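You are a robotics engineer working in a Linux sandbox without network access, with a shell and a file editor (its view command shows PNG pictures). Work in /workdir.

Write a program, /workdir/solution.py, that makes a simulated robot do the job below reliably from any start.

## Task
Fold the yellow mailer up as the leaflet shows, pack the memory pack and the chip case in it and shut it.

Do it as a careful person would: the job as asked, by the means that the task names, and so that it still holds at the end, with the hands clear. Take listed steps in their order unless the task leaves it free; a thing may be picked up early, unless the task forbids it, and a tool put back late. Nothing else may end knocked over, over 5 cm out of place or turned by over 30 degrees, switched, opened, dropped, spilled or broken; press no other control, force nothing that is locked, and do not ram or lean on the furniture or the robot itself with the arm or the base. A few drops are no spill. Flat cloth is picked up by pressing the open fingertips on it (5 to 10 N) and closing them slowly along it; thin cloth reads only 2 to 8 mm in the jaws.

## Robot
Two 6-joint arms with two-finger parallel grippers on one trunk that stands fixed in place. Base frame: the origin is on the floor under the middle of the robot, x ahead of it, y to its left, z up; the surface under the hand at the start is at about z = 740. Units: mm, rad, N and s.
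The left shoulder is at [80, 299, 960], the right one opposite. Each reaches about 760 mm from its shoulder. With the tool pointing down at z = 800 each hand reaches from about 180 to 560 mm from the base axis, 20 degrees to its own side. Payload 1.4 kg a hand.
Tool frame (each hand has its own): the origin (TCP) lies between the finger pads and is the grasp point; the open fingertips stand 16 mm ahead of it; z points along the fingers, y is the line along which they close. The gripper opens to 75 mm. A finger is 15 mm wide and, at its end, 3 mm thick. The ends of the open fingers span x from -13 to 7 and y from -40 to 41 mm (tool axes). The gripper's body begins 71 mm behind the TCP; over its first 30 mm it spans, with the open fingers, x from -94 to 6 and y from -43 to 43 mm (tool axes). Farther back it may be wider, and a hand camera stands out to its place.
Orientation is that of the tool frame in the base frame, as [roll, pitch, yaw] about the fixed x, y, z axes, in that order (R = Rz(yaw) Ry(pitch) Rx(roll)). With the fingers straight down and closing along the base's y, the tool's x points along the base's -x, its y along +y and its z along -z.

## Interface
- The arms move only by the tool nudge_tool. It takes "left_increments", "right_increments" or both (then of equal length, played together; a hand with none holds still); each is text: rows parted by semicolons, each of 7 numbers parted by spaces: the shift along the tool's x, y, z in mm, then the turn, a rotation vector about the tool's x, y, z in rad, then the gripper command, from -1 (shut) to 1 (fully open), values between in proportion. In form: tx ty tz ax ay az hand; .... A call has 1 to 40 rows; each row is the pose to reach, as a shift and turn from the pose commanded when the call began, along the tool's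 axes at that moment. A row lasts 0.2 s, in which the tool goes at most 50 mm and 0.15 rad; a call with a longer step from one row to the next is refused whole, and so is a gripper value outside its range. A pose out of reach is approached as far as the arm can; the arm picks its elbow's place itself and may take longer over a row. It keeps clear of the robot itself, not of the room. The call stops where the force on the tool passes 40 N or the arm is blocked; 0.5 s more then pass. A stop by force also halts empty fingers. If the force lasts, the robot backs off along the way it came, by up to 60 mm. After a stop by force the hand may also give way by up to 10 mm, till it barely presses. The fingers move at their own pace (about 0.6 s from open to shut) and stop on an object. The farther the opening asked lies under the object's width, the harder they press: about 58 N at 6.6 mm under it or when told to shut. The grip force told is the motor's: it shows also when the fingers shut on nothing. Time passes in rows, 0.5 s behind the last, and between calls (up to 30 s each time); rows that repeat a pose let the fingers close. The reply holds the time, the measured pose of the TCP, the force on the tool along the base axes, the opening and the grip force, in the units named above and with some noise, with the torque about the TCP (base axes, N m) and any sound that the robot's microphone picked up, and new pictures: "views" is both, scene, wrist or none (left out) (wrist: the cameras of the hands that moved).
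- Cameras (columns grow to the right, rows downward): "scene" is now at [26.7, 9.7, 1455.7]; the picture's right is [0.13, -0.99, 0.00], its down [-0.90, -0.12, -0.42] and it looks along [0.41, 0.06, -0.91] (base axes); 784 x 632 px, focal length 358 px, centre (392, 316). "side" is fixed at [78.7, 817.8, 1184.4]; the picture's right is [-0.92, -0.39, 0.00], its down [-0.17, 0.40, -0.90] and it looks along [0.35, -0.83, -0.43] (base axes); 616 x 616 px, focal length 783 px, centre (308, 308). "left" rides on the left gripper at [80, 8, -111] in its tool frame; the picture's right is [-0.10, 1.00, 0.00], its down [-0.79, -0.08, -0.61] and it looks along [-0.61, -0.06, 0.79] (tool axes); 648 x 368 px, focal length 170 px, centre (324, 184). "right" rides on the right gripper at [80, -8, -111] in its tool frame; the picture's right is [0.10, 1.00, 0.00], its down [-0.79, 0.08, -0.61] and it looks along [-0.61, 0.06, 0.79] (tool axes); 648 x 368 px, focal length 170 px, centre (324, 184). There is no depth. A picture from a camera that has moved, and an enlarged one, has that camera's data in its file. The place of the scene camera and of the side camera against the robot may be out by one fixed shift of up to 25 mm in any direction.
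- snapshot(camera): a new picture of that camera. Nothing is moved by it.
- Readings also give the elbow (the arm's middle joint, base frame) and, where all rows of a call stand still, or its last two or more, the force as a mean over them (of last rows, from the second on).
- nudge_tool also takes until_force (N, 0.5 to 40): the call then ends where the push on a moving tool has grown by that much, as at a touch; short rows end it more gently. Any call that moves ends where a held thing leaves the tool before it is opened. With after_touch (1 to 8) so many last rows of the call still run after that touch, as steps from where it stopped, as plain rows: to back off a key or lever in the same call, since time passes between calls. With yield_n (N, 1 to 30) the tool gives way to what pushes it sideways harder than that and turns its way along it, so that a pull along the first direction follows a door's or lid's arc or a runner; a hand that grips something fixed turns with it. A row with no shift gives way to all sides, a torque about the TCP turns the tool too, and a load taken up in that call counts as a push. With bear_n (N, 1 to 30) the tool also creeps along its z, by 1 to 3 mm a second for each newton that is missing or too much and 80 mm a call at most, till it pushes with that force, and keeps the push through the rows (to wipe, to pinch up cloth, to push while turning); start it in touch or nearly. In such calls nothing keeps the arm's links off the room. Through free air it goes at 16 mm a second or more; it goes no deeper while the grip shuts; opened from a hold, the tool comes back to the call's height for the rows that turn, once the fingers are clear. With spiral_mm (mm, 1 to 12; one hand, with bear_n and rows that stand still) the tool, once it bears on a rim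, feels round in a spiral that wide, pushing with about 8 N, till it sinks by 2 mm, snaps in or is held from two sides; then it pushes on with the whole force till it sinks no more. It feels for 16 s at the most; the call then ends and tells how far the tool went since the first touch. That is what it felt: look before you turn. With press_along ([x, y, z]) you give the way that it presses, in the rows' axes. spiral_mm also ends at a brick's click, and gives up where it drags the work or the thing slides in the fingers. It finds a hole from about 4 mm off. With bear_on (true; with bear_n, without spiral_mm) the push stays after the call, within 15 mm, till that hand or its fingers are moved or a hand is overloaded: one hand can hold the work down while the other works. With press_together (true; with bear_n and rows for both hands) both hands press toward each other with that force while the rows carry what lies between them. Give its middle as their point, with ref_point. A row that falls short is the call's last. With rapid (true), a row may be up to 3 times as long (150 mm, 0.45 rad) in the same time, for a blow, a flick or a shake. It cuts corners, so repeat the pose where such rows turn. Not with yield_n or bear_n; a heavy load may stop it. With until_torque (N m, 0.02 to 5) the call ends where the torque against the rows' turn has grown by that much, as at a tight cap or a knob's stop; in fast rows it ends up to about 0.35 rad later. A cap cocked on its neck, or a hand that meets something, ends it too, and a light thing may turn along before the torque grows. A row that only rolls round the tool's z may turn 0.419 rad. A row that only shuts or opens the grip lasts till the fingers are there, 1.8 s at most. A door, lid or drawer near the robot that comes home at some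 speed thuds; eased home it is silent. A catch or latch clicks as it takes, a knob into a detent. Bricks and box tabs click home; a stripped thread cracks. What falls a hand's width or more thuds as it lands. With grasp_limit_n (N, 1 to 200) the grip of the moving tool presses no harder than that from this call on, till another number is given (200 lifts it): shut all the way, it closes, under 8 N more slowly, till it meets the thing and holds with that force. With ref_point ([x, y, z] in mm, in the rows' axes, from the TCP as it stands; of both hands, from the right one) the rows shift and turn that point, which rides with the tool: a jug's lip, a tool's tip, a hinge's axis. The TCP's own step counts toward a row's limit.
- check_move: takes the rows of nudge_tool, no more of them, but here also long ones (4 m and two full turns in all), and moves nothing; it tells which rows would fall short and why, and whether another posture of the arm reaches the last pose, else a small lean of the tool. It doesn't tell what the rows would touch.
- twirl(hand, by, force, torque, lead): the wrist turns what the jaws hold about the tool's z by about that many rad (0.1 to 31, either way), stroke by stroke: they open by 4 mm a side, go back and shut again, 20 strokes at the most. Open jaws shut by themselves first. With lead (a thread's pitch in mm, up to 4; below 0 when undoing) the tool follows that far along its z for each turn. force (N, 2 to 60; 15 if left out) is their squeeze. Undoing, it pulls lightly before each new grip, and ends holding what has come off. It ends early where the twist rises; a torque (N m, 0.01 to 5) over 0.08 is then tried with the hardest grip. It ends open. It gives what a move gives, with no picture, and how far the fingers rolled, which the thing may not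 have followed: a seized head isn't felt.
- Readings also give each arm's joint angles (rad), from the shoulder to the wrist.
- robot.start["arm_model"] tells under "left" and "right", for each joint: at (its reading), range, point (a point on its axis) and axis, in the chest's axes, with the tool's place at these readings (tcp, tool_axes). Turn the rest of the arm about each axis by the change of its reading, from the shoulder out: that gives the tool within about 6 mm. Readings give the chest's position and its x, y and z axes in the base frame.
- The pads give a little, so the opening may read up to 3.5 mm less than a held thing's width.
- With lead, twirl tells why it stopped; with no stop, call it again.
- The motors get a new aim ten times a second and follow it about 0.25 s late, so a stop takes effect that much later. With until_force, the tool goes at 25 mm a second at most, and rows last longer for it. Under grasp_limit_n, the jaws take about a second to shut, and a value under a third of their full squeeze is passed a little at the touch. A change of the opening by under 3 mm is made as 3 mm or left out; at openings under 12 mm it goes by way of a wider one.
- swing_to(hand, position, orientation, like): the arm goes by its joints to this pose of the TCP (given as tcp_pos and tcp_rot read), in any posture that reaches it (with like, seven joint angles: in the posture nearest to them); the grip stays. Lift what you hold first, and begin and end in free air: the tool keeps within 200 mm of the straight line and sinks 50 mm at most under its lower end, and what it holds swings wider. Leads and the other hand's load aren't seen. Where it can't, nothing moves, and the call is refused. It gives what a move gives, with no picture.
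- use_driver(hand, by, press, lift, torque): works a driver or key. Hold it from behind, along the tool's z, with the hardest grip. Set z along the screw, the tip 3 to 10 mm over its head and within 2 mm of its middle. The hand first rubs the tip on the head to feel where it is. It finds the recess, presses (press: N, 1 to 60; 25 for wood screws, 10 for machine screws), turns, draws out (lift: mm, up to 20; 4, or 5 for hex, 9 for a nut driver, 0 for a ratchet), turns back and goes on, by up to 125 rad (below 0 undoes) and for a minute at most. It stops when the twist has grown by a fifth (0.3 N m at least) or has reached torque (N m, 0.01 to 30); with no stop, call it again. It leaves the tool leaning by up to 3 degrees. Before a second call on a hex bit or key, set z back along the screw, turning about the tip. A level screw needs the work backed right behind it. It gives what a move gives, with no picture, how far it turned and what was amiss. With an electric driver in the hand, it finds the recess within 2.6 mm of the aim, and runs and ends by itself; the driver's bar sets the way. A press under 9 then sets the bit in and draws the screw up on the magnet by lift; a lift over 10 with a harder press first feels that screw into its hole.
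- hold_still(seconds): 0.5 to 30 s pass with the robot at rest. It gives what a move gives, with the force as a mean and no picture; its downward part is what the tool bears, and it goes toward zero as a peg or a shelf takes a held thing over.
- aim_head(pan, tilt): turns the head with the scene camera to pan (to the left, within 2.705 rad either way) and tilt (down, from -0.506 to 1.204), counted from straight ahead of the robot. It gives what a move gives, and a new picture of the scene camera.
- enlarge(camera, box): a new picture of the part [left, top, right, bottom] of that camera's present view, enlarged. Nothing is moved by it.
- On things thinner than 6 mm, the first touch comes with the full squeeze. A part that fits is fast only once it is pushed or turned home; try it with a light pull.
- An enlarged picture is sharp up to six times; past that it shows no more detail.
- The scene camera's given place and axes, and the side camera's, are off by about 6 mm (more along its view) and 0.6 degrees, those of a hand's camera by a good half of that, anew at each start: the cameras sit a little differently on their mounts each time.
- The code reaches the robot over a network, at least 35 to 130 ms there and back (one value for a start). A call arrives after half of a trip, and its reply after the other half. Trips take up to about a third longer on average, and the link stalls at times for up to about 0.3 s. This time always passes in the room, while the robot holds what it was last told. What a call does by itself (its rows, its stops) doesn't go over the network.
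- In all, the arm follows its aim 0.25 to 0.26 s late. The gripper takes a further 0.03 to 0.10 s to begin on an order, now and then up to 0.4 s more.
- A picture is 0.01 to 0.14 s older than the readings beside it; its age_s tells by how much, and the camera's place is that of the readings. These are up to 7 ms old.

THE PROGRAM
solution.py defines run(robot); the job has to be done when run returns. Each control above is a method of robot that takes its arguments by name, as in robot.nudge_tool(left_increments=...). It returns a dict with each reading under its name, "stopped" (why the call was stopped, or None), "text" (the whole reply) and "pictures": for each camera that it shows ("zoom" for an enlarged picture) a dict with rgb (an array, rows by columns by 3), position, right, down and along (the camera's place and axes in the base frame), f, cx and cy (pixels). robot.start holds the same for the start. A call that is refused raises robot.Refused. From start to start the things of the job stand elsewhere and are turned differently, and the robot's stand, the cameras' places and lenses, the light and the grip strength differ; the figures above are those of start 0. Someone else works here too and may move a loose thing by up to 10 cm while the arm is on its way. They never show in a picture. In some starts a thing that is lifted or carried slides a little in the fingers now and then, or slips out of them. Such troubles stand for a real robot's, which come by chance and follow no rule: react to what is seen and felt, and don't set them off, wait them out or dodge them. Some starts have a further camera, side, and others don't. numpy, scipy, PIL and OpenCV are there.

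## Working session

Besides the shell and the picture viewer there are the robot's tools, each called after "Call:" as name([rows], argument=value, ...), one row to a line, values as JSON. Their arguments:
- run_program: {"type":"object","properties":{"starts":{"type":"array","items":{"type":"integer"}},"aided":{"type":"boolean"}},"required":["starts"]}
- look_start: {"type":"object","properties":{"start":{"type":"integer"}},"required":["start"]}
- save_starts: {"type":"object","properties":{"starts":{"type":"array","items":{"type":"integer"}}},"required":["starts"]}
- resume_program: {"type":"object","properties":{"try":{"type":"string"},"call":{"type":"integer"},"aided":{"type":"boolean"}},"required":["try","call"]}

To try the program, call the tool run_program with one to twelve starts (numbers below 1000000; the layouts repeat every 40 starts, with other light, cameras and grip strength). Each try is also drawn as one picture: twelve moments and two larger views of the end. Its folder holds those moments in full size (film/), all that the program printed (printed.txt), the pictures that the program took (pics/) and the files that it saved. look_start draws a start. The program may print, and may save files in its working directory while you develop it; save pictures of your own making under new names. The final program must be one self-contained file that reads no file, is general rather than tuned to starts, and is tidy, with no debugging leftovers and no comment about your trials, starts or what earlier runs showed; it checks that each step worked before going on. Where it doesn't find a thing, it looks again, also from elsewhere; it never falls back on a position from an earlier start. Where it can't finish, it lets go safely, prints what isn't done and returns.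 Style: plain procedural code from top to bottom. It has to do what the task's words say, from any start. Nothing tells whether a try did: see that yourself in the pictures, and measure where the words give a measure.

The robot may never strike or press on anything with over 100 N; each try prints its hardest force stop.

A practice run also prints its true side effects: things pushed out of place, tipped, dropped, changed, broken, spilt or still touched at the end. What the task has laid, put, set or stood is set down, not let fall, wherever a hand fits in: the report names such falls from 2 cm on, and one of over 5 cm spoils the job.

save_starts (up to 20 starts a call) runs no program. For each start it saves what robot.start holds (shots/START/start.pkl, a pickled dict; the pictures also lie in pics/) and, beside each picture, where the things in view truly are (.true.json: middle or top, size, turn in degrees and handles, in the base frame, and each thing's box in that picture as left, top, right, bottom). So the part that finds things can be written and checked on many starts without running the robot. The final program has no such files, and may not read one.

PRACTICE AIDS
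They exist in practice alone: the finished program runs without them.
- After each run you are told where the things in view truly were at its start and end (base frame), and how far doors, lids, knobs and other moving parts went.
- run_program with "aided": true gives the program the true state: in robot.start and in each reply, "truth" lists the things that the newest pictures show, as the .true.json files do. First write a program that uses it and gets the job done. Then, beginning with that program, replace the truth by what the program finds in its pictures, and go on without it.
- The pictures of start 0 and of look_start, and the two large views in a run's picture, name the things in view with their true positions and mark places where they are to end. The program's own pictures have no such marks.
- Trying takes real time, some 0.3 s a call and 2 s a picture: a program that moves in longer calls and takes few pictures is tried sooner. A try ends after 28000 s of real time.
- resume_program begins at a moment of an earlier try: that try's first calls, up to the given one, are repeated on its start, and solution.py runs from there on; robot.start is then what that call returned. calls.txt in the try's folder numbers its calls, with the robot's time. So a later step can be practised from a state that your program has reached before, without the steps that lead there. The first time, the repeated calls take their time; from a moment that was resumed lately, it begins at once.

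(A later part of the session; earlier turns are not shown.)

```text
truly, parts that move: yellow mailer right back ear turns from 90 (shut) to 0 (open) degrees: 0 at the start, -35.2 to 157.8 on the way, 89.5 at the end; yellow mailer right wall top turns from 90 (shut) to 0 (open) degrees: -0 at the start, -0.3 to 93.9 on the way, 93.3 at the end; yellow mailer right outer wall turns from 90 (shut) to 0 (open) degrees: -0 at the start, -0.1 to 90.4 on the way, 89.5 at the end; yellow mailer right inner wall turns from 90 (shut) to 0 (open) degrees: -0 at the start, -0 to 110.5 on the way, 85.9 at the end; yellow mailer right lid wing turns from 90 (shut) to 0 (open) degrees: 0 at the start, 0 to 149.7 on the way, 89 at the end; yellow mailer left front ear turns from 90 (shut) to 0 (open) degrees: -0 at the start, -21.5 to 160.2 on the way, 89.4 at the end; yellow mailer front wall turns from 90 (shut) to 0 (open) degrees: 0 at the start, -4.3 to 146.3 on the way, 89.2 at the end; yellow mailer back wall turns from 90 (shut) to 0 (open) degrees: -0 at the start, -0 to 150.5 on the way, 91.3 at the end
The mailer is folded, packed and shut.
calls 486 clock 1041.4 clicks 2

start 134: the program ran to its end; ended at 1284 s after 605 calls; force stops 0; side effects: none; picture: runs/118_start134/film.png
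truly, at the start (base frame, mm): yellow mailer middle [349.0, 56.0, 741.0], turned -70.0 degrees; memory pack middle [398.0, 359.0, 748.0], turned 29.0 degrees; yellow mailer inside top [353.0, 58.0, 743.0], turned -70.0 degrees; chip case middle [363.0, -221.0, 748.0], turned -4.0 degrees; yellow mailer right front ear middle [312.0, -74.0, 741.0], turned to -0.0 degrees (shut 90.0, open 0.0); yellow mailer right outer wall middle [390.0, -57.0, 741.0], turned to -0.0 degrees (shut 90.0, open 0.0); yellow mailer right wall top middle [402.0, -88.0, 741.0], turned to -0.0 degrees (shut 90.0, open 0.0); yellow mailer right inner wall middle [413.0, -118.0, 741.0], turned to -0.0 degrees (shut 90.0, open 0.0); yellow mailer front wall middle [273.0, 29.0, 741.0], turned to 0.0 degrees (shut 90.0, open 0.0); yellow mailer right back ear middle [461.0, -19.0, 741.0], turned to 0.0 degrees (shut 90.0, open 0.0); yellow mailer left outer wall middle [307.0, 170.0, 741.0], turned to -0.0 degrees (shut 90.0, open 0.0); yellow mailer left wall top middle [296.0, 200.0, 741.0], turned to -0.0 degrees (shut 90.0, open 0.0); yellow mailer left front ear middle [236.0, 132.0, 741.0], turned to -0.0 degrees (shut 90.0, open 0.0); yellow mailer left inner wall middle [285.0, 230.0, 741.0], turned to -0.0 degrees (shut 90.0, open 0.0); yellow mailer left back ear middle [386.0, 187.0, 741.0], turned to 0.0 degrees (shut 90.0, open 0.0); yellow mailer back wall middle [425.0, 84.0, 741.0], turned to -0.0 degrees (shut 90.0, open 0.0)
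truly, at the end (base frame, mm): yellow mailer middle [354.0, -13.0, 741.0], turned -86.0 degrees; memory pack middle [363.0, -15.0, 751.0], turned -86.0 degrees; yellow mailer inside top [358.0, -12.0, 743.0], turned -86.0 degrees; chip case middle [367.0, -9.0, 767.0], turned 4.0 degrees; yellow mailer right wall top middle [360.0, -100.0, 800.0], turned to 93.4 degrees (shut 90.0, open 0.0); yellow mailer right front ear middle [330.0, -102.0, 770.0], turned to 89.4 degrees (shut 90.0, open 0.0); yellow mailer right outer wall middle [360.0, -104.0, 771.0], turned to 89.5 degrees (shut 90.0, open 0.0); yellow mailer right inner wall middle [359.0, -96.0, 771.0], turned to 85.9 degrees (shut 90.0, open 0.0); yellow mailer right lid wing middle [360.0, -92.0, 777.0], turned to 89.3 degrees (shut 90.0, open 0.0); yellow mailer left wall top middle [348.0, 75.0, 800.0], turned to 90.7 degrees (shut 90.0, open 0.0); yellow mailer left front ear middle [319.0, 73.0, 770.0], turned to 89.4 degrees (shut 90.0, open 0.0); yellow mailer right back ear middle [388.0, -98.0, 769.0], turned to 89.5 degrees (shut 90.0, open 0.0); yellow mailer left outer wall middle [348.0, 78.0, 771.0], turned to 89.5 degrees (shut 90.0, open 0.0); yellow mailer left inner wall middle [349.0, 71.0, 772.0], turned to 88.6 degrees (shut 90.0, open 0.0); yellow mailer left lid wing middle [350.0, 67.0, 777.0], turned to 89.0 degrees (shut 90.0, open 0.0); yellow mailer left back ear middle [377.0, 77.0, 769.0], turned to 89.5 degrees (shut 90.0, open 0.0)
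truly, parts that move: yellow mailer right front ear turns from 90 (shut) to 0 (open) degrees: -0 at the start, -23.1 to 155.3 on the way, 89.4 at the end; yellow mailer right outer wall turns from 90 (shut) to 0 (open) degrees: -0 at the start, -0.1 to 90.4 on the way, 89.5 at the end; yellow mailer right wall top turns from 90 (shut) to 0 (open) degrees: -0 at the start, -0.2 to 94.8 on the way, 93.4 at the end; yellow mailer right inner wall turns from 90 (shut) to 0 (open) degrees: -0 at the start, -0 to 111.1 on the way, 85.9 at the end; yellow mailer front wall turns from 90 (shut) to 0 (open) degrees: 0 at the start, -4.1 to 146.9 on the way, 89.2 at the end; yellow mailer right back ear turns from 90 (shut) to 0 (open) degrees: 0 at the start, -37.1 to 157.2 on the way, 89.5 at the end; yellow mailer left outer wall turns from 90 (shut) to 0 (open) degrees: -0 at the start, -0.1 to 90.5 on the way, 89.5 at the end; yellow mailer left wall top turns from 90 (shut) to 0 (open) degrees: -0 at the start, -0 to 92.4 on the way, 90.7 at the end
The mailer is folded, packed and shut.
calls 605 clock 1283.8 clicks 2

start 85: the program ran to its end; ended at 1139 s after 531 calls; force stops 0; side effects: none; picture: runs/118_start85/film.png
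truly, at the start (base frame, mm): yellow mailer middle [485.0, 36.0, 741.0], turned -97.0 degrees; memory pack middle [525.0, 397.0, 748.0], turned 123.0 degrees; yellow mailer inside top [489.0, 36.0, 743.0], turned -97.0 degrees; chip case middle [456.0, -262.0, 748.0], turned 20.0 degrees; yellow mailer left front ear middle [420.0, 155.0, 741.0], turned to -0.0 degrees (shut 90.0, open 0.0); yellow mailer right front ear middle [392.0, -63.0, 741.0], turned to -0.0 degrees (shut 90.0, open 0.0); yellow mailer front wall middle [405.0, 46.0, 741.0], turned to 0.0 degrees (shut 90.0, open 0.0); yellow mailer left wall top middle [504.0, 188.0, 741.0], turned to -0.0 degrees (shut 90.0, open 0.0); yellow mailer left outer wall middle [500.0, 156.0, 741.0], turned to -0.0 degrees (shut 90.0, open 0.0); yellow mailer right wall top middle [466.0, -116.0, 741.0], turned to -0.0 degrees (shut 90.0, open 0.0); yellow mailer right outer wall middle [470.0, -83.0, 741.0], turned to -0.0 degrees (shut 90.0, open 0.0); yellow mailer right inner wall middle [461.0, -148.0, 741.0], turned to -0.0 degrees (shut 90.0, open 0.0); yellow mailer left inner wall middle [508.0, 220.0, 741.0], turned to -0.0 degrees (shut 90.0, open 0.0); yellow mailer left back ear middle [577.0, 135.0, 741.0], turned to 0.0 degrees (shut 90.0, open 0.0); yellow mailer right back ear middle [550.0, -83.0, 741.0], turned to 0.0 degrees (shut 90.0, open 0.0); yellow mailer back wall middle [565.0, 26.0, 741.0], turned to -0.0 degrees (shut 90.0, open 0.0)
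truly, at the end (base frame, mm): yellow mailer middle [388.0, 4.0, 741.0], turned -89.0 degrees; memory pack middle [396.0, 6.0, 751.0], turned 90.0 degrees; yellow mailer inside top [392.0, 4.0, 743.0], turned -89.0 degrees; chip case middle [399.0, 4.0, 767.0], turned 5.0 degrees; yellow mailer right wall top middle [389.0, -84.0, 800.0], turned to 93.7 degrees (shut 90.0, open 0.0); yellow mailer right front ear middle [360.0, -84.0, 770.0], turned to 89.4 degrees (shut 90.0, open 0.0); yellow mailer left wall top middle [386.0, 91.0, 800.0], turned to 93.2 degrees (shut 90.0, open 0.0); yellow mailer left front ear middle [357.0, 91.0, 770.0], turned to 89.4 degrees (shut 90.0, open 0.0); yellow mailer right outer wall middle [389.0, -87.0, 771.0], turned to 89.5 degrees (shut 90.0, open 0.0); yellow mailer left outer wall middle [386.0, 95.0, 771.0], turned to 89.5 degrees (shut 90.0, open 0.0); yellow mailer right inner wall middle [389.0, -80.0, 771.0], turned to 85.6 degrees (shut 90.0, open 0.0); yellow mailer right lid wing middle [390.0, -75.0, 777.0], turned to 91.2 degrees (shut 90.0, open 0.0); yellow mailer left inner wall middle [387.0, 87.0, 771.0], turned to 86.0 degrees (shut 90.0, open 0.0); yellow mailer left lid wing middle [388.0, 84.0, 777.0], turned to 89.0 degrees (shut 90.0, open 0.0); yellow mailer right back ear middle [418.0, -84.0, 769.0], turned to 89.5 degrees (shut 90.0, open 0.0); yellow mailer left back ear middle [415.0, 92.0, 769.0], turned to 89.5 degrees (shut 90.0, open 0.0)
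truly, parts that move: yellow mailer left front ear turns from 90 (shut) to 0 (open) degrees: -0 at the start, -23.5 to 157.7 on the way, 89.4 at the end; yellow mailer right front ear turns from 90 (shut) to 0 (open) degrees: -0 at the start, -23.5 to 154.4 on the way, 89.4 at the end; yellow mailer front wall turns from 90 (shut) to 0 (open) degrees: 0 at the start, -5.3 to 147 on the way, 89.2 at the end; yellow mailer left wall top turns from 90 (shut) to 0 (open) degrees: -0 at the start, -0 to 93.7 on the way, 93.2 at the end; yellow mailer left outer wall turns from 90 (shut) to 0 (open) degrees: -0 at the start, -0.2 to 90.5 on the way, 89.5 at the end; yellow mailer right wall top turns from 90 (shut) to 0 (open) degrees: -0 at the start, -0.2 to 94.7 on the way, 93.7 at the end; yellow mailer right outer wall turns from 90 (shut) to 0 (open) degrees: -0 at the start, -0.1 to 90.4 on the way, 89.5 at the end; yellow mailer right inner wall turns from 90 (shut) to 0 (open) degrees: -0 at the start, -0 to 109.8 on the way, 85.6 at the end
The mailer is folded, packed and shut.
calls 531 clock 1139.3 clicks 2

start 87: the program ran to its end; ended at 1146 s after 545 calls; force stops 0; side effects: none; picture: runs/118_start87/film.png
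truly, at the start (base frame, mm): yellow mailer middle [480.0, -106.0, 741.0], turned -93.0 degrees; memory pack middle [490.0, 266.0, 748.0], turned -39.0 degrees; yellow mailer inside top [484.0, -106.0, 743.0], turned -93.0 degrees; chip case middle [469.0, -394.0, 748.0], turned 9.0 degrees; yellow mailer left front ear middle [406.0, 8.0, 741.0], turned to -0.0 degrees (shut 90.0, open 0.0); yellow mailer left inner wall middle [489.0, 79.0, 741.0], turned to -0.0 degrees (shut 90.0, open 0.0); yellow mailer left wall top middle [487.0, 47.0, 741.0], turned to -0.0 degrees (shut 90.0, open 0.0); yellow mailer left outer wall middle [486.0, 15.0, 741.0], turned to -0.0 degrees (shut 90.0, open 0.0); yellow mailer front wall middle [399.0, -102.0, 741.0], turned to 0.0 degrees (shut 90.0, open 0.0); yellow mailer right front ear middle [395.0, -212.0, 741.0], turned to -0.0 degrees (shut 90.0, open 0.0); yellow mailer left back ear middle [565.0, 0.0, 741.0], turned to 0.0 degrees (shut 90.0, open 0.0); yellow mailer right outer wall middle [474.0, -226.0, 741.0], turned to -0.0 degrees (shut 90.0, open 0.0); yellow mailer right wall top middle [472.0, -259.0, 741.0], turned to -0.0 degrees (shut 90.0, open 0.0); yellow mailer right inner wall middle [470.0, -291.0, 741.0], turned to -0.0 degrees (shut 90.0, open 0.0); yellow mailer back wall middle [561.0, -110.0, 741.0], turned to -0.0 degrees (shut 90.0, open 0.0); yellow mailer right back ear middle [554.0, -220.0, 741.0], turned to 0.0 degrees (shut 90.0, open 0.0)
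truly, at the end (base frame, mm): yellow mailer middle [385.0, 1.0, 741.0], turned -90.0 degrees; memory pack middle [395.0, 1.0, 751.0], turned -91.0 degrees; yellow mailer inside top [389.0, 1.0, 743.0], turned -90.0 degrees; chip case middle [396.0, -1.0, 767.0], turned 2.0 degrees; yellow mailer left wall top middle [384.0, 88.0, 800.0], turned to 93.9 degrees (shut 90.0, open 0.0); yellow mailer left front ear middle [354.0, 88.0, 770.0], turned to 89.4 degrees (shut 90.0, open 0.0); yellow mailer right wall top middle [385.0, -87.0, 800.0], turned to 93.7 degrees (shut 90.0, open 0.0); yellow mailer right front ear middle [356.0, -87.0, 770.0], turned to 89.4 degrees (shut 90.0, open 0.0); yellow mailer left outer wall middle [384.0, 92.0, 771.0], turned to 89.5 degrees (shut 90.0, open 0.0); yellow mailer left inner wall middle [384.0, 85.0, 771.0], turned to 85.4 degrees (shut 90.0, open 0.0); yellow mailer left lid wing middle [385.0, 81.0, 777.0], turned to 89.0 degrees (shut 90.0, open 0.0); yellow mailer right outer wall middle [385.0, -90.0, 771.0], turned to 89.5 degrees (shut 90.0, open 0.0); yellow mailer right inner wall middle [385.0, -83.0, 771.0], turned to 85.6 degrees (shut 90.0, open 0.0); yellow mailer right lid wing middle [386.0, -79.0, 777.0], turned to 89.0 degrees (shut 90.0, open 0.0); yellow mailer left back ear middle [412.0, 88.0, 769.0], turned to 89.5 degrees (shut 90.0, open 0.0); yellow mailer right back ear middle [414.0, -87.0, 769.0], turned to 89.5 degrees (shut 90.0, open 0.0)
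truly, parts that move: yellow mailer left front ear turns from 90 (shut) to 0 (open) degrees: -0 at the start, -20.9 to 158 on the way, 89.4 at the end; yellow mailer left inner wall turns from 90 (shut) to 0 (open) degrees: -0 at the start, -0.1 to 111.2 on the way, 85.4 at the end; yellow mailer left wall top turns from 90 (shut) to 0 (open) degrees: -0 at the start, -0 to 94.8 on the way, 93.9 at the end; yellow mailer left outer wall turns from 90 (shut) to 0 (open) degrees: -0 at the start, -0.1 to 90.5 on the way, 89.5 at the end; yellow mailer front wall turns from 90 (shut) to 0 (open) degrees: 0 at the start, -4.1 to 146 on the way, 89.1 at the end; yellow mailer right front ear turns from 90 (shut) to 0 (open) degrees: -0 at the start, -20.9 to 155.4 on the way, 89.4 at the end; yellow mailer left back ear turns from 90 (shut) to 0 (open) degrees: 0 at the start, -32.5 to 160 on the way, 89.5 at the end; yellow mailer right outer wall turns from 90 (shut) to 0 (open) degrees: -0 at the start, -0.1 to 90.4 on the way, 89.5 at the end
The mailer is folded, packed and shut.
calls 545 clock 1145.9 clicks 2

start 28: the program ran to its end; ended at 1033 s after 471 calls; force stops 0; side effects: none; picture: runs/118_start28/film.png
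truly, at the start (base frame, mm): yellow mailer middle [391.0, 20.0, 741.0], turned -77.0 degrees; memory pack middle [348.0, 392.0, 748.0], turned -86.0 degrees; yellow mailer inside top [395.0, 21.0, 743.0], turned -77.0 degrees; chip case middle [412.0, -278.0, 748.0], turned -31.0 degrees; yellow mailer left wall top middle [356.0, 169.0, 741.0], turned to -0.0 degrees (shut 90.0, open 0.0); yellow mailer right front ear middle [339.0, -106.0, 741.0], turned to -0.0 degrees (shut 90.0, open 0.0); yellow mailer left outer wall middle [363.0, 137.0, 741.0], turned to -0.0 degrees (shut 90.0, open 0.0); yellow mailer left inner wall middle [348.0, 200.0, 741.0], turned to -0.0 degrees (shut 90.0, open 0.0); yellow mailer left back ear middle [443.0, 145.0, 741.0], turned to 0.0 degrees (shut 90.0, open 0.0); yellow mailer left front ear middle [288.0, 108.0, 741.0], turned to -0.0 degrees (shut 90.0, open 0.0); yellow mailer right outer wall middle [419.0, -97.0, 741.0], turned to -0.0 degrees (shut 90.0, open 0.0); yellow mailer right wall top middle [427.0, -129.0, 741.0], turned to -0.0 degrees (shut 90.0, open 0.0); yellow mailer front wall middle [313.0, 1.0, 741.0], turned to 0.0 degrees (shut 90.0, open 0.0); yellow mailer right inner wall middle [434.0, -160.0, 741.0], turned to -0.0 degrees (shut 90.0, open 0.0); yellow mailer left lid wing middle [524.0, 155.0, 741.0], turned to 0.0 degrees (shut 90.0, open 0.0); yellow mailer back wall middle [470.0, 39.0, 741.0], turned to -0.0 degrees (shut 90.0, open 0.0)
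truly, at the end (base frame, mm): yellow mailer middle [384.0, 2.0, 741.0], turned -91.0 degrees; memory pack middle [394.0, -1.0, 751.0], turned 88.0 degrees; yellow mailer inside top [388.0, 2.0, 743.0], turned -91.0 degrees; chip case middle [392.0, 0.0, 767.0], turned -1.0 degrees; yellow mailer left wall top middle [386.0, 90.0, 800.0], turned to 93.7 degrees (shut 90.0, open 0.0); yellow mailer right wall top middle [382.0, -85.0, 800.0], turned to 92.9 degrees (shut 90.0, open 0.0); yellow mailer left front ear middle [356.0, 91.0, 770.0], turned to 89.4 degrees (shut 90.0, open 0.0); yellow mailer right front ear middle [352.0, -85.0, 770.0], turned to 89.4 degrees (shut 90.0, open 0.0); yellow mailer left outer wall middle [386.0, 93.0, 771.0], turned to 89.5 degrees (shut 90.0, open 0.0); yellow mailer right outer wall middle [381.0, -89.0, 771.0], turned to 89.5 degrees (shut 90.0, open 0.0); yellow mailer left inner wall middle [386.0, 86.0, 771.0], turned to 85.6 degrees (shut 90.0, open 0.0); yellow mailer left lid wing middle [387.0, 82.0, 777.0], turned to 89.0 degrees (shut 90.0, open 0.0); yellow mailer right inner wall middle [382.0, -82.0, 771.0], turned to 86.4 degrees (shut 90.0, open 0.0); yellow mailer right lid wing middle [383.0, -77.0, 777.0], turned to 90.2 degrees (shut 90.0, open 0.0); yellow mailer left back ear middle [414.0, 89.0, 769.0], turned to 89.5 degrees (shut 90.0, open 0.0); yellow mailer right back ear middle [410.0, -86.0, 769.0], turned to 89.5 degrees (shut 90.0, open 0.0)
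truly, parts that move: yellow mailer left wall top turns from 90 (shut) to 0 (open) degrees: -0 at the start, -0 to 94.4 on the way, 93.7 at the end; yellow mailer right front ear turns from 90 (shut) to 0 (open) degrees: -0 at the start, -19 to 155.9 on the way, 89.4 at the end; yellow mailer left outer wall turns from 90 (shut) to 0 (open) degrees: -0 at the start, -0.2 to 90.4 on the way, 89.5 at the end; yellow mailer left inner wall turns from 90 (shut) to 0 (open) degrees: -0 at the start, -0 to 110.1 on the way, 85.6 at the end; yellow mailer left back ear turns from 90 (shut) to 0 (open) degrees: 0 at the start, -37.8 to 158.8 on the way, 89.5 at the end; yellow mailer left front ear turns from 90 (shut) to 0 (open) degrees: -0 at the start, -19 to 156.1 on the way, 89.4 at the end; yellow mailer right outer wall turns from 90 (shut) to 0 (open) degrees: -0 at the start, -0.1 to 90.4 on the way, 89.5 at the end; yellow mailer right wall top turns from 90 (shut) to 0 (open) degrees: -0 at the start, -0.1 to 93.5 on the way, 92.9 at the end
The mailer is folded, packed and shut.
calls 471 clock 1032.4 clicks 2

start 29: the program ran to its end; ended at 1165 s after 552 calls; force stops 0; side effects: none; picture: runs/118_start29/film.png
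truly, at the start (base frame, mm): yellow mailer middle [355.0, 158.0, 741.0], turned -106.0 degrees; memory pack middle [277.0, 406.0, 748.0], turned 27.0 degrees; yellow mailer inside top [359.0, 156.0, 743.0], turned -106.0 degrees; chip case middle [331.0, -278.0, 748.0], turned 4.0 degrees; yellow mailer left front ear middle [310.0, 285.0, 741.0], turned to -0.0 degrees (shut 90.0, open 0.0); yellow mailer left wall top middle [398.0, 305.0, 741.0], turned to -0.0 degrees (shut 90.0, open 0.0); yellow mailer left outer wall middle [389.0, 273.0, 741.0], turned to -0.0 degrees (shut 90.0, open 0.0); yellow mailer left inner wall middle [407.0, 335.0, 741.0], turned to -0.0 degrees (shut 90.0, open 0.0); yellow mailer front wall middle [278.0, 180.0, 741.0], turned to 0.0 degrees (shut 90.0, open 0.0); yellow mailer left back ear middle [462.0, 241.0, 741.0], turned to 0.0 degrees (shut 90.0, open 0.0); yellow mailer back wall middle [433.0, 135.0, 741.0], turned to -0.0 degrees (shut 90.0, open 0.0); yellow mailer left lid wing middle [538.0, 209.0, 741.0], turned to 0.0 degrees (shut 90.0, open 0.0); yellow mailer right front ear middle [248.0, 74.0, 741.0], turned to -0.0 degrees (shut 90.0, open 0.0); yellow mailer lid middle [509.0, 113.0, 741.0], turned to -0.0 degrees (shut 90.0, open 0.0); yellow mailer right outer wall middle [321.0, 42.0, 741.0], turned to -0.0 degrees (shut 90.0, open 0.0); yellow mailer right back ear middle [401.0, 30.0, 741.0], turned to 0.0 degrees (shut 90.0, open 0.0)
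truly, at the end (base frame, mm): yellow mailer middle [383.0, 1.0, 741.0], turned -91.0 degrees; memory pack middle [392.0, 0.0, 751.0], turned -93.0 degrees; yellow mailer inside top [387.0, 1.0, 743.0], turned -91.0 degrees; chip case middle [388.0, -1.0, 767.0], turned -2.0 degrees; yellow mailer left wall top middle [384.0, 89.0, 800.0], turned to 91.8 degrees (shut 90.0, open 0.0); yellow mailer left front ear middle [354.0, 89.0, 770.0], turned to 89.4 degrees (shut 90.0, open 0.0); yellow mailer right wall top middle [382.0, -86.0, 800.0], turned to 92.1 degrees (shut 90.0, open 0.0); yellow mailer right front ear middle [353.0, -86.0, 770.0], turned to 89.4 degrees (shut 90.0, open 0.0); yellow mailer left outer wall middle [384.0, 92.0, 771.0], turned to 89.5 degrees (shut 90.0, open 0.0); yellow mailer right outer wall middle [382.0, -90.0, 771.0], turned to 89.5 degrees (shut 90.0, open 0.0); yellow mailer left inner wall middle [384.0, 85.0, 772.0], turned to 87.5 degrees (shut 90.0, open 0.0); yellow mailer left lid wing middle [385.0, 81.0, 777.0], turned to 89.0 degrees (shut 90.0, open 0.0); yellow mailer right inner wall middle [382.0, -83.0, 772.0], turned to 87.2 degrees (shut 90.0, open 0.0); yellow mailer right lid wing middle [383.0, -78.0, 777.0], turned to 89.7 degrees (shut 90.0, open 0.0); yellow mailer left back ear middle [412.0, 89.0, 769.0], turned to 89.5 degrees (shut 90.0, open 0.0); yellow mailer right back ear middle [411.0, -87.0, 769.0], turned to 89.5 degrees (shut 90.0, open 0.0)
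truly, parts that move: yellow mailer left front ear turns from 90 (shut) to 0 (open) degrees: -0 at the start, -20.4 to 159.8 on the way, 89.4 at the end; yellow mailer left wall top turns from 90 (shut) to 0 (open) degrees: -0 at the start, -0 to 92.9 on the way, 91.8 at the end; yellow mailer left outer wall turns from 90 (shut) to 0 (open) degrees: -0 at the start, -0.1 to 90.5 on the way, 89.5 at the end; yellow mailer left inner wall turns from 90 (shut) to 0 (open) degrees: -0 at the start, -0.1 to 112.3 on the way, 87.5 at the end; yellow mailer front wall turns from 90 (shut) to 0 (open) degrees: 0 at the start, -4.6 to 145.8 on the way, 89.2 at the end; yellow mailer left back ear turns from 90 (shut) to 0 (open) degrees: 0 at the start, -34.9 to 160.7 on the way, 89.5 at the end; yellow mailer back wall turns from 90 (shut) to 0 (open) degrees: -0 at the start, -0.1 to 150.3 on the way, 91.3 at the end; yellow mailer left lid wing turns from 90 (shut) to 0 (open) degrees: 0 at the start, 0 to 148.1 on the way, 89 at the end
The mailer is folded, packed and shut.
calls 552 clock 1164.8 clicks 2

start 30: the program ran to its end; ended at 1026 s after 486 calls; force stops 0; side effects: none; picture: runs/118_start30/film.png
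truly, at the start (base frame, mm): yellow mailer middle [411.0, 12.0, 741.0], turned -91.0 degrees; memory pack middle [436.0, 406.0, 748.0], turned -146.0 degrees; yellow mailer inside top [415.0, 12.0, 743.0], turned -91.0 degrees; chip case middle [517.0, -214.0, 748.0], turned 15.0 degrees; yellow mailer right inner wall middle [408.0, -173.0, 741.0], turned to -0.0 degrees (shut 90.0, open 0.0); yellow mailer right wall top middle [408.0, -141.0, 741.0], turned to -0.0 degrees (shut 90.0, open 0.0); yellow mailer left inner wall middle [414.0, 198.0, 741.0], turned to -0.0 degrees (shut 90.0, open 0.0); yellow mailer right outer wall middle [409.0, -108.0, 741.0], turned to -0.0 degrees (shut 90.0, open 0.0); yellow mailer right front ear middle [330.0, -96.0, 741.0], turned to -0.0 degrees (shut 90.0, open 0.0)
truly, at the end (base frame, mm): yellow mailer middle [383.0, -2.0, 741.0], turned -92.0 degrees; memory pack middle [393.0, -7.0, 751.0], turned 85.0 degrees; yellow mailer inside top [387.0, -2.0, 743.0], turned -92.0 degrees; chip case middle [389.0, -2.0, 767.0], turned -2.0 degrees; yellow mailer left wall top middle [386.0, 85.0, 800.0], turned to 92.8 degrees (shut 90.0, open 0.0); yellow mailer left front ear middle [357.0, 87.0, 770.0], turned to 89.4 degrees (shut 90.0, open 0.0); yellow mailer right wall top middle [379.0, -90.0, 800.0], turned to 90.7 degrees (shut 90.0, open 0.0); yellow mailer right front ear middle [350.0, -89.0, 770.0], turned to 89.4 degrees (shut 90.0, open 0.0); yellow mailer left outer wall middle [387.0, 89.0, 771.0], turned to 89.5 degrees (shut 90.0, open 0.0); yellow mailer right outer wall middle [379.0, -93.0, 771.0], turned to 89.5 degrees (shut 90.0, open 0.0); yellow mailer left inner wall middle [386.0, 82.0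, 772.0], turned to 86.5 degrees (shut 90.0, open 0.0); yellow mailer left lid wing middle [387.0, 78.0, 777.0], turned to 89.0 degrees (shut 90.0, open 0.0); yellow mailer right inner wall middle [379.0, -86.0, 772.0], turned to 88.6 degrees (shut 90.0, open 0.0); yellow mailer right lid wing middle [381.0, -82.0, 777.0], turned to 89.0 degrees (shut 90.0, open 0.0); yellow mailer left back ear middle [415.0, 84.0, 769.0], turned to 89.5 degrees (shut 90.0, open 0.0); yellow mailer right back ear middle [408.0, -91.0, 769.0], turned to 89.5 degrees (shut 90.0, open 0.0)
truly, parts that move: yellow mailer right inner wall turns from 90 (shut) to 0 (open) degrees: -0 at the start, -0 to 110.2 on the way, 88.6 at the end; yellow mailer right wall top turns from 90 (shut) to 0 (open) degrees: -0 at the start, -0.2 to 93.2 on the way, 90.7 at the end; yellow mailer left inner wall turns from 90 (shut) to 0 (open) degrees: -0 at the start, -0.1 to 111.9 on the way, 86.5 at the end; yellow mailer right outer wall turns from 90 (shut) to 0 (open) degrees: -0 at the start, -0.1 to 90.4 on the way, 89.5 at the end; yellow mailer right front ear turns from 90 (shut) to 0 (open) degrees: -0 at the start, -18.5 to 154.9 on the way, 89.4 at the end; yellow mailer left front ear turns from 90 (shut) to 0 (open) degrees: -0 at the start, -18.5 to 159.8 on the way, 89.4 at the end; yellow mailer left wall top turns from 90 (shut) to 0 (open) degrees: -0 at the start, -0 to 93.6 on the way, 92.8 at the end; yellow mailer left outer wall turns from 90 (shut) to 0 (open) degrees: -0 at the start, -0.1 to 90.5 on the way, 89.5 at the end
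The mailer is folded, packed and shut.
calls 486 clock 1025.6 clicks 2

start 31: the program ran to its end; ended at 1099 s after 516 calls; force stops 0; side effects: none; picture: runs/118_start31/film.png
truly, at the start (base frame, mm): yellow mailer middle [380.0, 116.0, 741.0], turned -77.0 degrees; memory pack middle [376.0, 422.0, 748.0], turned -43.0 degrees; yellow mailer inside top [384.0, 116.0, 743.0], turned -77.0 degrees; chip case middle [448.0, -167.0, 748.0], turned -14.0 degrees; yellow mailer right front ear middle [327.0, -10.0, 741.0], turned to -0.0 degrees (shut 90.0, open 0.0); yellow mailer front wall middle [301.0, 97.0, 741.0], turned to 0.0 degrees (shut 90.0, open 0.0); yellow mailer right outer wall middle [407.0, -2.0, 741.0], turned to -0.0 degrees (shut 90.0, open 0.0); yellow mailer right wall top middle [415.0, -34.0, 741.0], turned to -0.0 degrees (shut 90.0, open 0.0); yellow mailer right inner wall middle [422.0, -65.0, 741.0], turned to -0.0 degrees (shut 90.0, open 0.0); yellow mailer left outer wall middle [352.0, 233.0, 741.0], turned to -0.0 degrees (shut 90.0, open 0.0); yellow mailer left wall top middle [345.0, 265.0, 741.0], turned to -0.0 degrees (shut 90.0, open 0.0); yellow mailer left front ear middle [277.0, 204.0, 741.0], turned to -0.0 degrees (shut 90.0, open 0.0); yellow mailer left inner wall middle [337.0, 296.0, 741.0], turned to -0.0 degrees (shut 90.0, open 0.0); yellow mailer left back ear middle [432.0, 241.0, 741.0], turned to 0.0 degrees (shut 90.0, open 0.0); yellow mailer right back ear middle [482.0, 27.0, 741.0], turned to 0.0 degrees (shut 90.0, open 0.0); yellow mailer back wall middle [459.0, 134.0, 741.0], turned to -0.0 degrees (shut 90.0, open 0.0)
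truly, at the end (base frame, mm): yellow mailer middle [381.0, 7.0, 741.0], turned -90.0 degrees; memory pack middle [391.0, 4.0, 751.0], turned -92.0 degrees; yellow mailer inside top [385.0, 7.0, 743.0], turned -90.0 degrees; chip case middle [393.0, 7.0, 767.0], turned 1.0 degrees; yellow mailer left wall top middle [381.0, 94.0, 800.0], turned to 92.1 degrees (shut 90.0, open 0.0); yellow mailer left front ear middle [351.0, 94.0, 770.0], turned to 89.5 degrees (shut 90.0, open 0.0); yellow mailer right wall top middle [381.0, -81.0, 800.0], turned to 94.1 degrees (shut 90.0, open 0.0); yellow mailer right front ear middle [351.0, -81.0, 770.0], turned to 89.4 degrees (shut 90.0, open 0.0); yellow mailer left outer wall middle [381.0, 98.0, 771.0], turned to 89.5 degrees (shut 90.0, open 0.0); yellow mailer right outer wall middle [381.0, -84.0, 771.0], turned to 89.6 degrees (shut 90.0, open 0.0); yellow mailer left inner wall middle [381.0, 90.0, 772.0], turned to 87.2 degrees (shut 90.0, open 0.0); yellow mailer left lid wing middle [382.0, 86.0, 777.0], turned to 90.3 degrees (shut 90.0, open 0.0); yellow mailer right inner wall middle [381.0, -77.0, 771.0], turned to 85.2 degrees (shut 90.0, open 0.0); yellow mailer right lid wing middle [382.0, -72.0, 777.0], turned to 91.3 degrees (shut 90.0, open 0.0); yellow mailer left back ear middle [409.0, 94.0, 769.0], turned to 89.5 degrees (shut 90.0, open 0.0); yellow mailer right back ear middle [409.0, -81.0, 769.0], turned to 89.5 degrees (shut 90.0, open 0.0)
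truly, parts that move: yellow mailer right front ear turns from 90 (shut) to 0 (open) degrees: -0 at the start, -24.3 to 154.3 on the way, 89.4 at the end; yellow mailer front wall turns from 90 (shut) to 0 (open) degrees: 0 at the start, -4.4 to 147.3 on the way, 89.2 at the end; yellow mailer right outer wall turns from 90 (shut) to 0 (open) degrees: -0 at the start, -0.2 to 90.4 on the way, 89.6 at the end; yellow mailer right wall top turns from 90 (shut) to 0 (open) degrees: -0 at the start, -0.1 to 95.1 on the way, 94.1 at the end; yellow mailer right inner wall turns from 90 (shut) to 0 (open) degrees: -0 at the start, -0 to 111 on the way, 85.2 at the end; yellow mailer left outer wall turns from 90 (shut) to 0 (open) degrees: -0 at the start, -0.1 to 90.5 on the way, 89.5 at the end; yellow mailer left wall top turns from 90 (shut) to 0 (open) degrees: -0 at the start, -0 to 93.3 on the way, 92.1 at the end; yellow mailer left front ear turns from 90 (shut) to 0 (open) degrees: -0 at the start, -24.3 to 160.7 on the way, 89.5 at the end
While trying to pack the chip case: the chip case is not in the hand.
The mailer is folded, packed and shut.
calls 516 clock 1098.8 clicks 2

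start 32: the program ran to its end; ended at 1085 s after 509 calls; force stops 0; side effects: none; picture: runs/118_start32/film.png
truly, at the start (base frame, mm): yellow mailer middle [401.0, 95.0, 741.0], turned -83.0 degrees; memory pack middle [462.0, 417.0, 748.0], turned 127.0 degrees; yellow mailer inside top [405.0, 95.0, 743.0], turned -83.0 degrees; chip case middle [384.0, -287.0, 748.0], turned 24.0 degrees; yellow mailer right front ear middle [336.0, -25.0, 741.0], turned to -0.0 degrees (shut 90.0, open 0.0); yellow mailer right inner wall middle [425.0, -89.0, 741.0], turned to -0.0 degrees (shut 90.0, open 0.0); yellow mailer right wall top middle [421.0, -58.0, 741.0], turned to -0.0 degrees (shut 90.0, open 0.0); yellow mailer right outer wall middle [416.0, -25.0, 741.0], turned to -0.0 degrees (shut 90.0, open 0.0); yellow mailer front wall middle [321.0, 84.0, 741.0], turned to 0.0 degrees (shut 90.0, open 0.0); yellow mailer right back ear middle [494.0, -4.0, 741.0], turned to 0.0 degrees (shut 90.0, open 0.0); yellow mailer back wall middle [481.0, 105.0, 741.0], turned to -0.0 degrees (shut 90.0, open 0.0); yellow mailer right lid wing middle [573.0, 15.0, 741.0], turned to 0.0 degrees (shut 90.0, open 0.0); yellow mailer left front ear middle [308.0, 193.0, 741.0], turned to -0.0 degrees (shut 90.0, open 0.0); yellow mailer left inner wall middle [377.0, 278.0, 741.0], turned to -0.0 degrees (shut 90.0, open 0.0); yellow mailer left outer wall middle [385.0, 214.0, 741.0], turned to -0.0 degrees (shut 90.0, open 0.0); yellow mailer lid middle [560.0, 115.0, 741.0], turned to -0.0 degrees (shut 90.0, open 0.0)
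truly, at the end (base frame, mm): yellow mailer middle [386.0, 1.0, 741.0], turned -90.0 degrees; memory pack middle [396.0, 4.0, 751.0], turned 90.0 degrees; yellow mailer inside top [390.0, 1.0, 743.0], turned -90.0 degrees; chip case middle [399.0, 0.0, 767.0], turned 0.0 degrees; yellow mailer right wall top middle [387.0, -87.0, 800.0], turned to 93.7 degrees (shut 90.0, open 0.0); yellow mailer right front ear middle [357.0, -87.0, 770.0], turned to 89.4 degrees (shut 90.0, open 0.0); yellow mailer left wall top middle [386.0, 89.0, 800.0], turned to 93.4 degrees (shut 90.0, open 0.0); yellow mailer left front ear middle [357.0, 88.0, 770.0], turned to 89.4 degrees (shut 90.0, open 0.0); yellow mailer right outer wall middle [387.0, -90.0, 771.0], turned to 89.5 degrees (shut 90.0, open 0.0); yellow mailer right inner wall middle [387.0, -83.0, 771.0], turned to 85.6 degrees (shut 90.0, open 0.0); yellow mailer left outer wall middle [386.0, 92.0, 771.0], turned to 89.5 degrees (shut 90.0, open 0.0); yellow mailer right lid wing middle [388.0, -79.0, 777.0], turned to 89.0 degrees (shut 90.0, open 0.0); yellow mailer left inner wall middle [386.0, 85.0, 771.0], turned to 85.9 degrees (shut 90.0, open 0.0); yellow mailer left lid wing middle [387.0, 81.0, 777.0], turned to 89.0 degrees (shut 90.0, open 0.0); yellow mailer right back ear middle [415.0, -87.0, 769.0], turned to 89.5 degrees (shut 90.0, open 0.0); yellow mailer left back ear middle [414.0, 89.0, 769.0], turned to 89.5 degrees (shut 90.0, open 0.0)
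truly, parts that move: yellow mailer right front ear turns from 90 (shut) to 0 (open) degrees: -0 at the start, -20 to 157.7 on the way, 89.4 at the end; yellow mailer right inner wall turns from 90 (shut) to 0 (open) degrees: -0 at the start, -0 to 110.2 on the way, 85.6 at the end; yellow mailer right wall top turns from 90 (shut) to 0 (open) degrees: -0 at the start, -0.1 to 94.6 on the way, 93.7 at the end; yellow mailer right outer wall turns from 90 (shut) to 0 (open) degrees: -0 at the start, -0.1 to 90.4 on the way, 89.5 at the end; yellow mailer front wall turns from 90 (shut) to 0 (open) degrees: 0 at the start, -3.9 to 145.6 on the way, 89.2 at the end; yellow mailer right back ear turns from 90 (shut) to 0 (open) degrees: 0 at the start, -34.6 to 157.1 on the way, 89.5 at the end; yellow mailer back wall turns from 90 (shut) to 0 (open) degrees: -0 at the start, -0 to 150.3 on the way, 91.2 at the end; yellow mailer right lid wing turns from 90 (shut) to 0 (open) degrees: 0 at the start, 0 to 151.3 on the way, 89 at the end
The mailer is folded, packed and shut.
calls 509 clock 1085.2 clicks 2

start 36: the program ran to its end; ended at 1266 s after 598 calls; force stops 0; side effects: none; picture: runs/118_start36/film.png
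truly, at the start (base frame, mm): yellow mailer middle [277.0, 6.0, 741.0], turned -79.0 degrees; memory pack middle [386.0, 400.0, 748.0], turned 76.0 degrees; yellow mailer inside top [280.0, 7.0, 743.0], turned -79.0 degrees; chip case middle [394.0, -257.0, 748.0], turned 27.0 degrees; yellow mailer left back ear middle [335.0, 129.0, 741.0], turned to 0.0 degrees (shut 90.0, open 0.0); yellow mailer left lid wing middle [416.0, 135.0, 741.0], turned to 0.0 degrees (shut 90.0, open 0.0); yellow mailer left wall top middle [248.0, 157.0, 741.0], turned to -0.0 degrees (shut 90.0, open 0.0); yellow mailer left inner wall middle [242.0, 189.0, 741.0], turned to -0.0 degrees (shut 90.0, open 0.0); yellow mailer left outer wall middle [254.0, 125.0, 741.0], turned to -0.0 degrees (shut 90.0, open 0.0); yellow mailer back wall middle [356.0, 21.0, 741.0], turned to -0.0 degrees (shut 90.0, open 0.0); yellow mailer lid middle [434.0, 36.0, 741.0], turned to -0.0 degrees (shut 90.0, open 0.0); yellow mailer right front ear middle [219.0, -116.0, 741.0], turned to -0.0 degrees (shut 90.0, open 0.0); yellow mailer right outer wall middle [299.0, -112.0, 741.0], turned to -0.0 degrees (shut 90.0, open 0.0); yellow mailer right wall top middle [305.0, -144.0, 741.0], turned to -0.0 degrees (shut 90.0, open 0.0); yellow mailer left front ear middle [178.0, 100.0, 741.0], turned to -0.0 degrees (shut 90.0, open 0.0); yellow mailer front wall middle [197.0, -8.0, 741.0], turned to 0.0 degrees (shut 90.0, open 0.0)
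truly, at the end (base frame, mm): yellow mailer middle [382.0, 2.0, 741.0], turned -90.0 degrees; memory pack middle [391.0, 3.0, 751.0], turned -90.0 degrees; yellow mailer inside top [386.0, 2.0, 743.0], turned -90.0 degrees; chip case middle [392.0, 2.0, 767.0], turned 0.0 degrees; yellow mailer right wall top middle [382.0, -86.0, 800.0], turned to 93.1 degrees (shut 90.0, open 0.0); yellow mailer right front ear middle [352.0, -85.0, 770.0], turned to 89.4 degrees (shut 90.0, open 0.0); yellow mailer left wall top middle [383.0, 90.0, 800.0], turned to 90.9 degrees (shut 90.0, open 0.0); yellow mailer left front ear middle [353.0, 90.0, 770.0], turned to 89.4 degrees (shut 90.0, open 0.0); yellow mailer right outer wall middle [382.0, -89.0, 771.0], turned to 89.5 degrees (shut 90.0, open 0.0); yellow mailer right inner wall middle [382.0, -82.0, 771.0], turned to 86.2 degrees (shut 90.0, open 0.0); yellow mailer left outer wall middle [383.0, 93.0, 771.0], turned to 89.5 degrees (shut 90.0, open 0.0); yellow mailer right lid wing middle [383.0, -78.0, 777.0], turned to 89.0 degrees (shut 90.0, open 0.0); yellow mailer left inner wall middle [383.0, 86.0, 772.0], turned to 88.4 degrees (shut 90.0, open 0.0); yellow mailer left lid wing middle [384.0, 82.0, 777.0], turned to 89.0 degrees (shut 90.0, open 0.0); yellow mailer right back ear middle [410.0, -86.0, 769.0], turned to 89.5 degrees (shut 90.0, open 0.0); yellow mailer left back ear middle [411.0, 89.0, 769.0], turned to 89.5 degrees (shut 90.0, open 0.0)
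truly, parts that move: yellow mailer left back ear turns from 90 (shut) to 0 (open) degrees: 0 at the start, -37.4 to 162.5 on the way, 89.5 at the end; yellow mailer left lid wing turns from 90 (shut) to 0 (open) degrees: 0 at the start, 0 to 151.3 on the way, 89 at the end; yellow mailer left wall top turns from 90 (shut) to 0 (open) degrees: -0 at the start, -0 to 92.3 on the way, 90.9 at the end; yellow mailer left inner wall turns from 90 (shut) to 0 (open) degrees: -0 at the start, -0 to 113.5 on the way, 88.4 at the end; yellow mailer left outer wall turns from 90 (shut) to 0 (open) degrees: -0 at the start, -0.2 to 90.5 on the way, 89.5 at the end; yellow mailer back wall turns from 90 (shut) to 0 (open) degrees: -0 at the start, -0 to 151.1 on the way, 91.3 at the end; yellow mailer lid turns from 90 (shut) to 0 (open) degrees: -0 at the start, -5.2 to 91.4 on the way, 91.4 at the end; yellow mailer right front ear turns from 90 (shut) to 0 (open) degrees: -0 at the start, -21.5 to 155.8 on the way, 89.4 at the end
The mailer is folded, packed and shut.
calls 598 clock 1266.0 clicks 2
```

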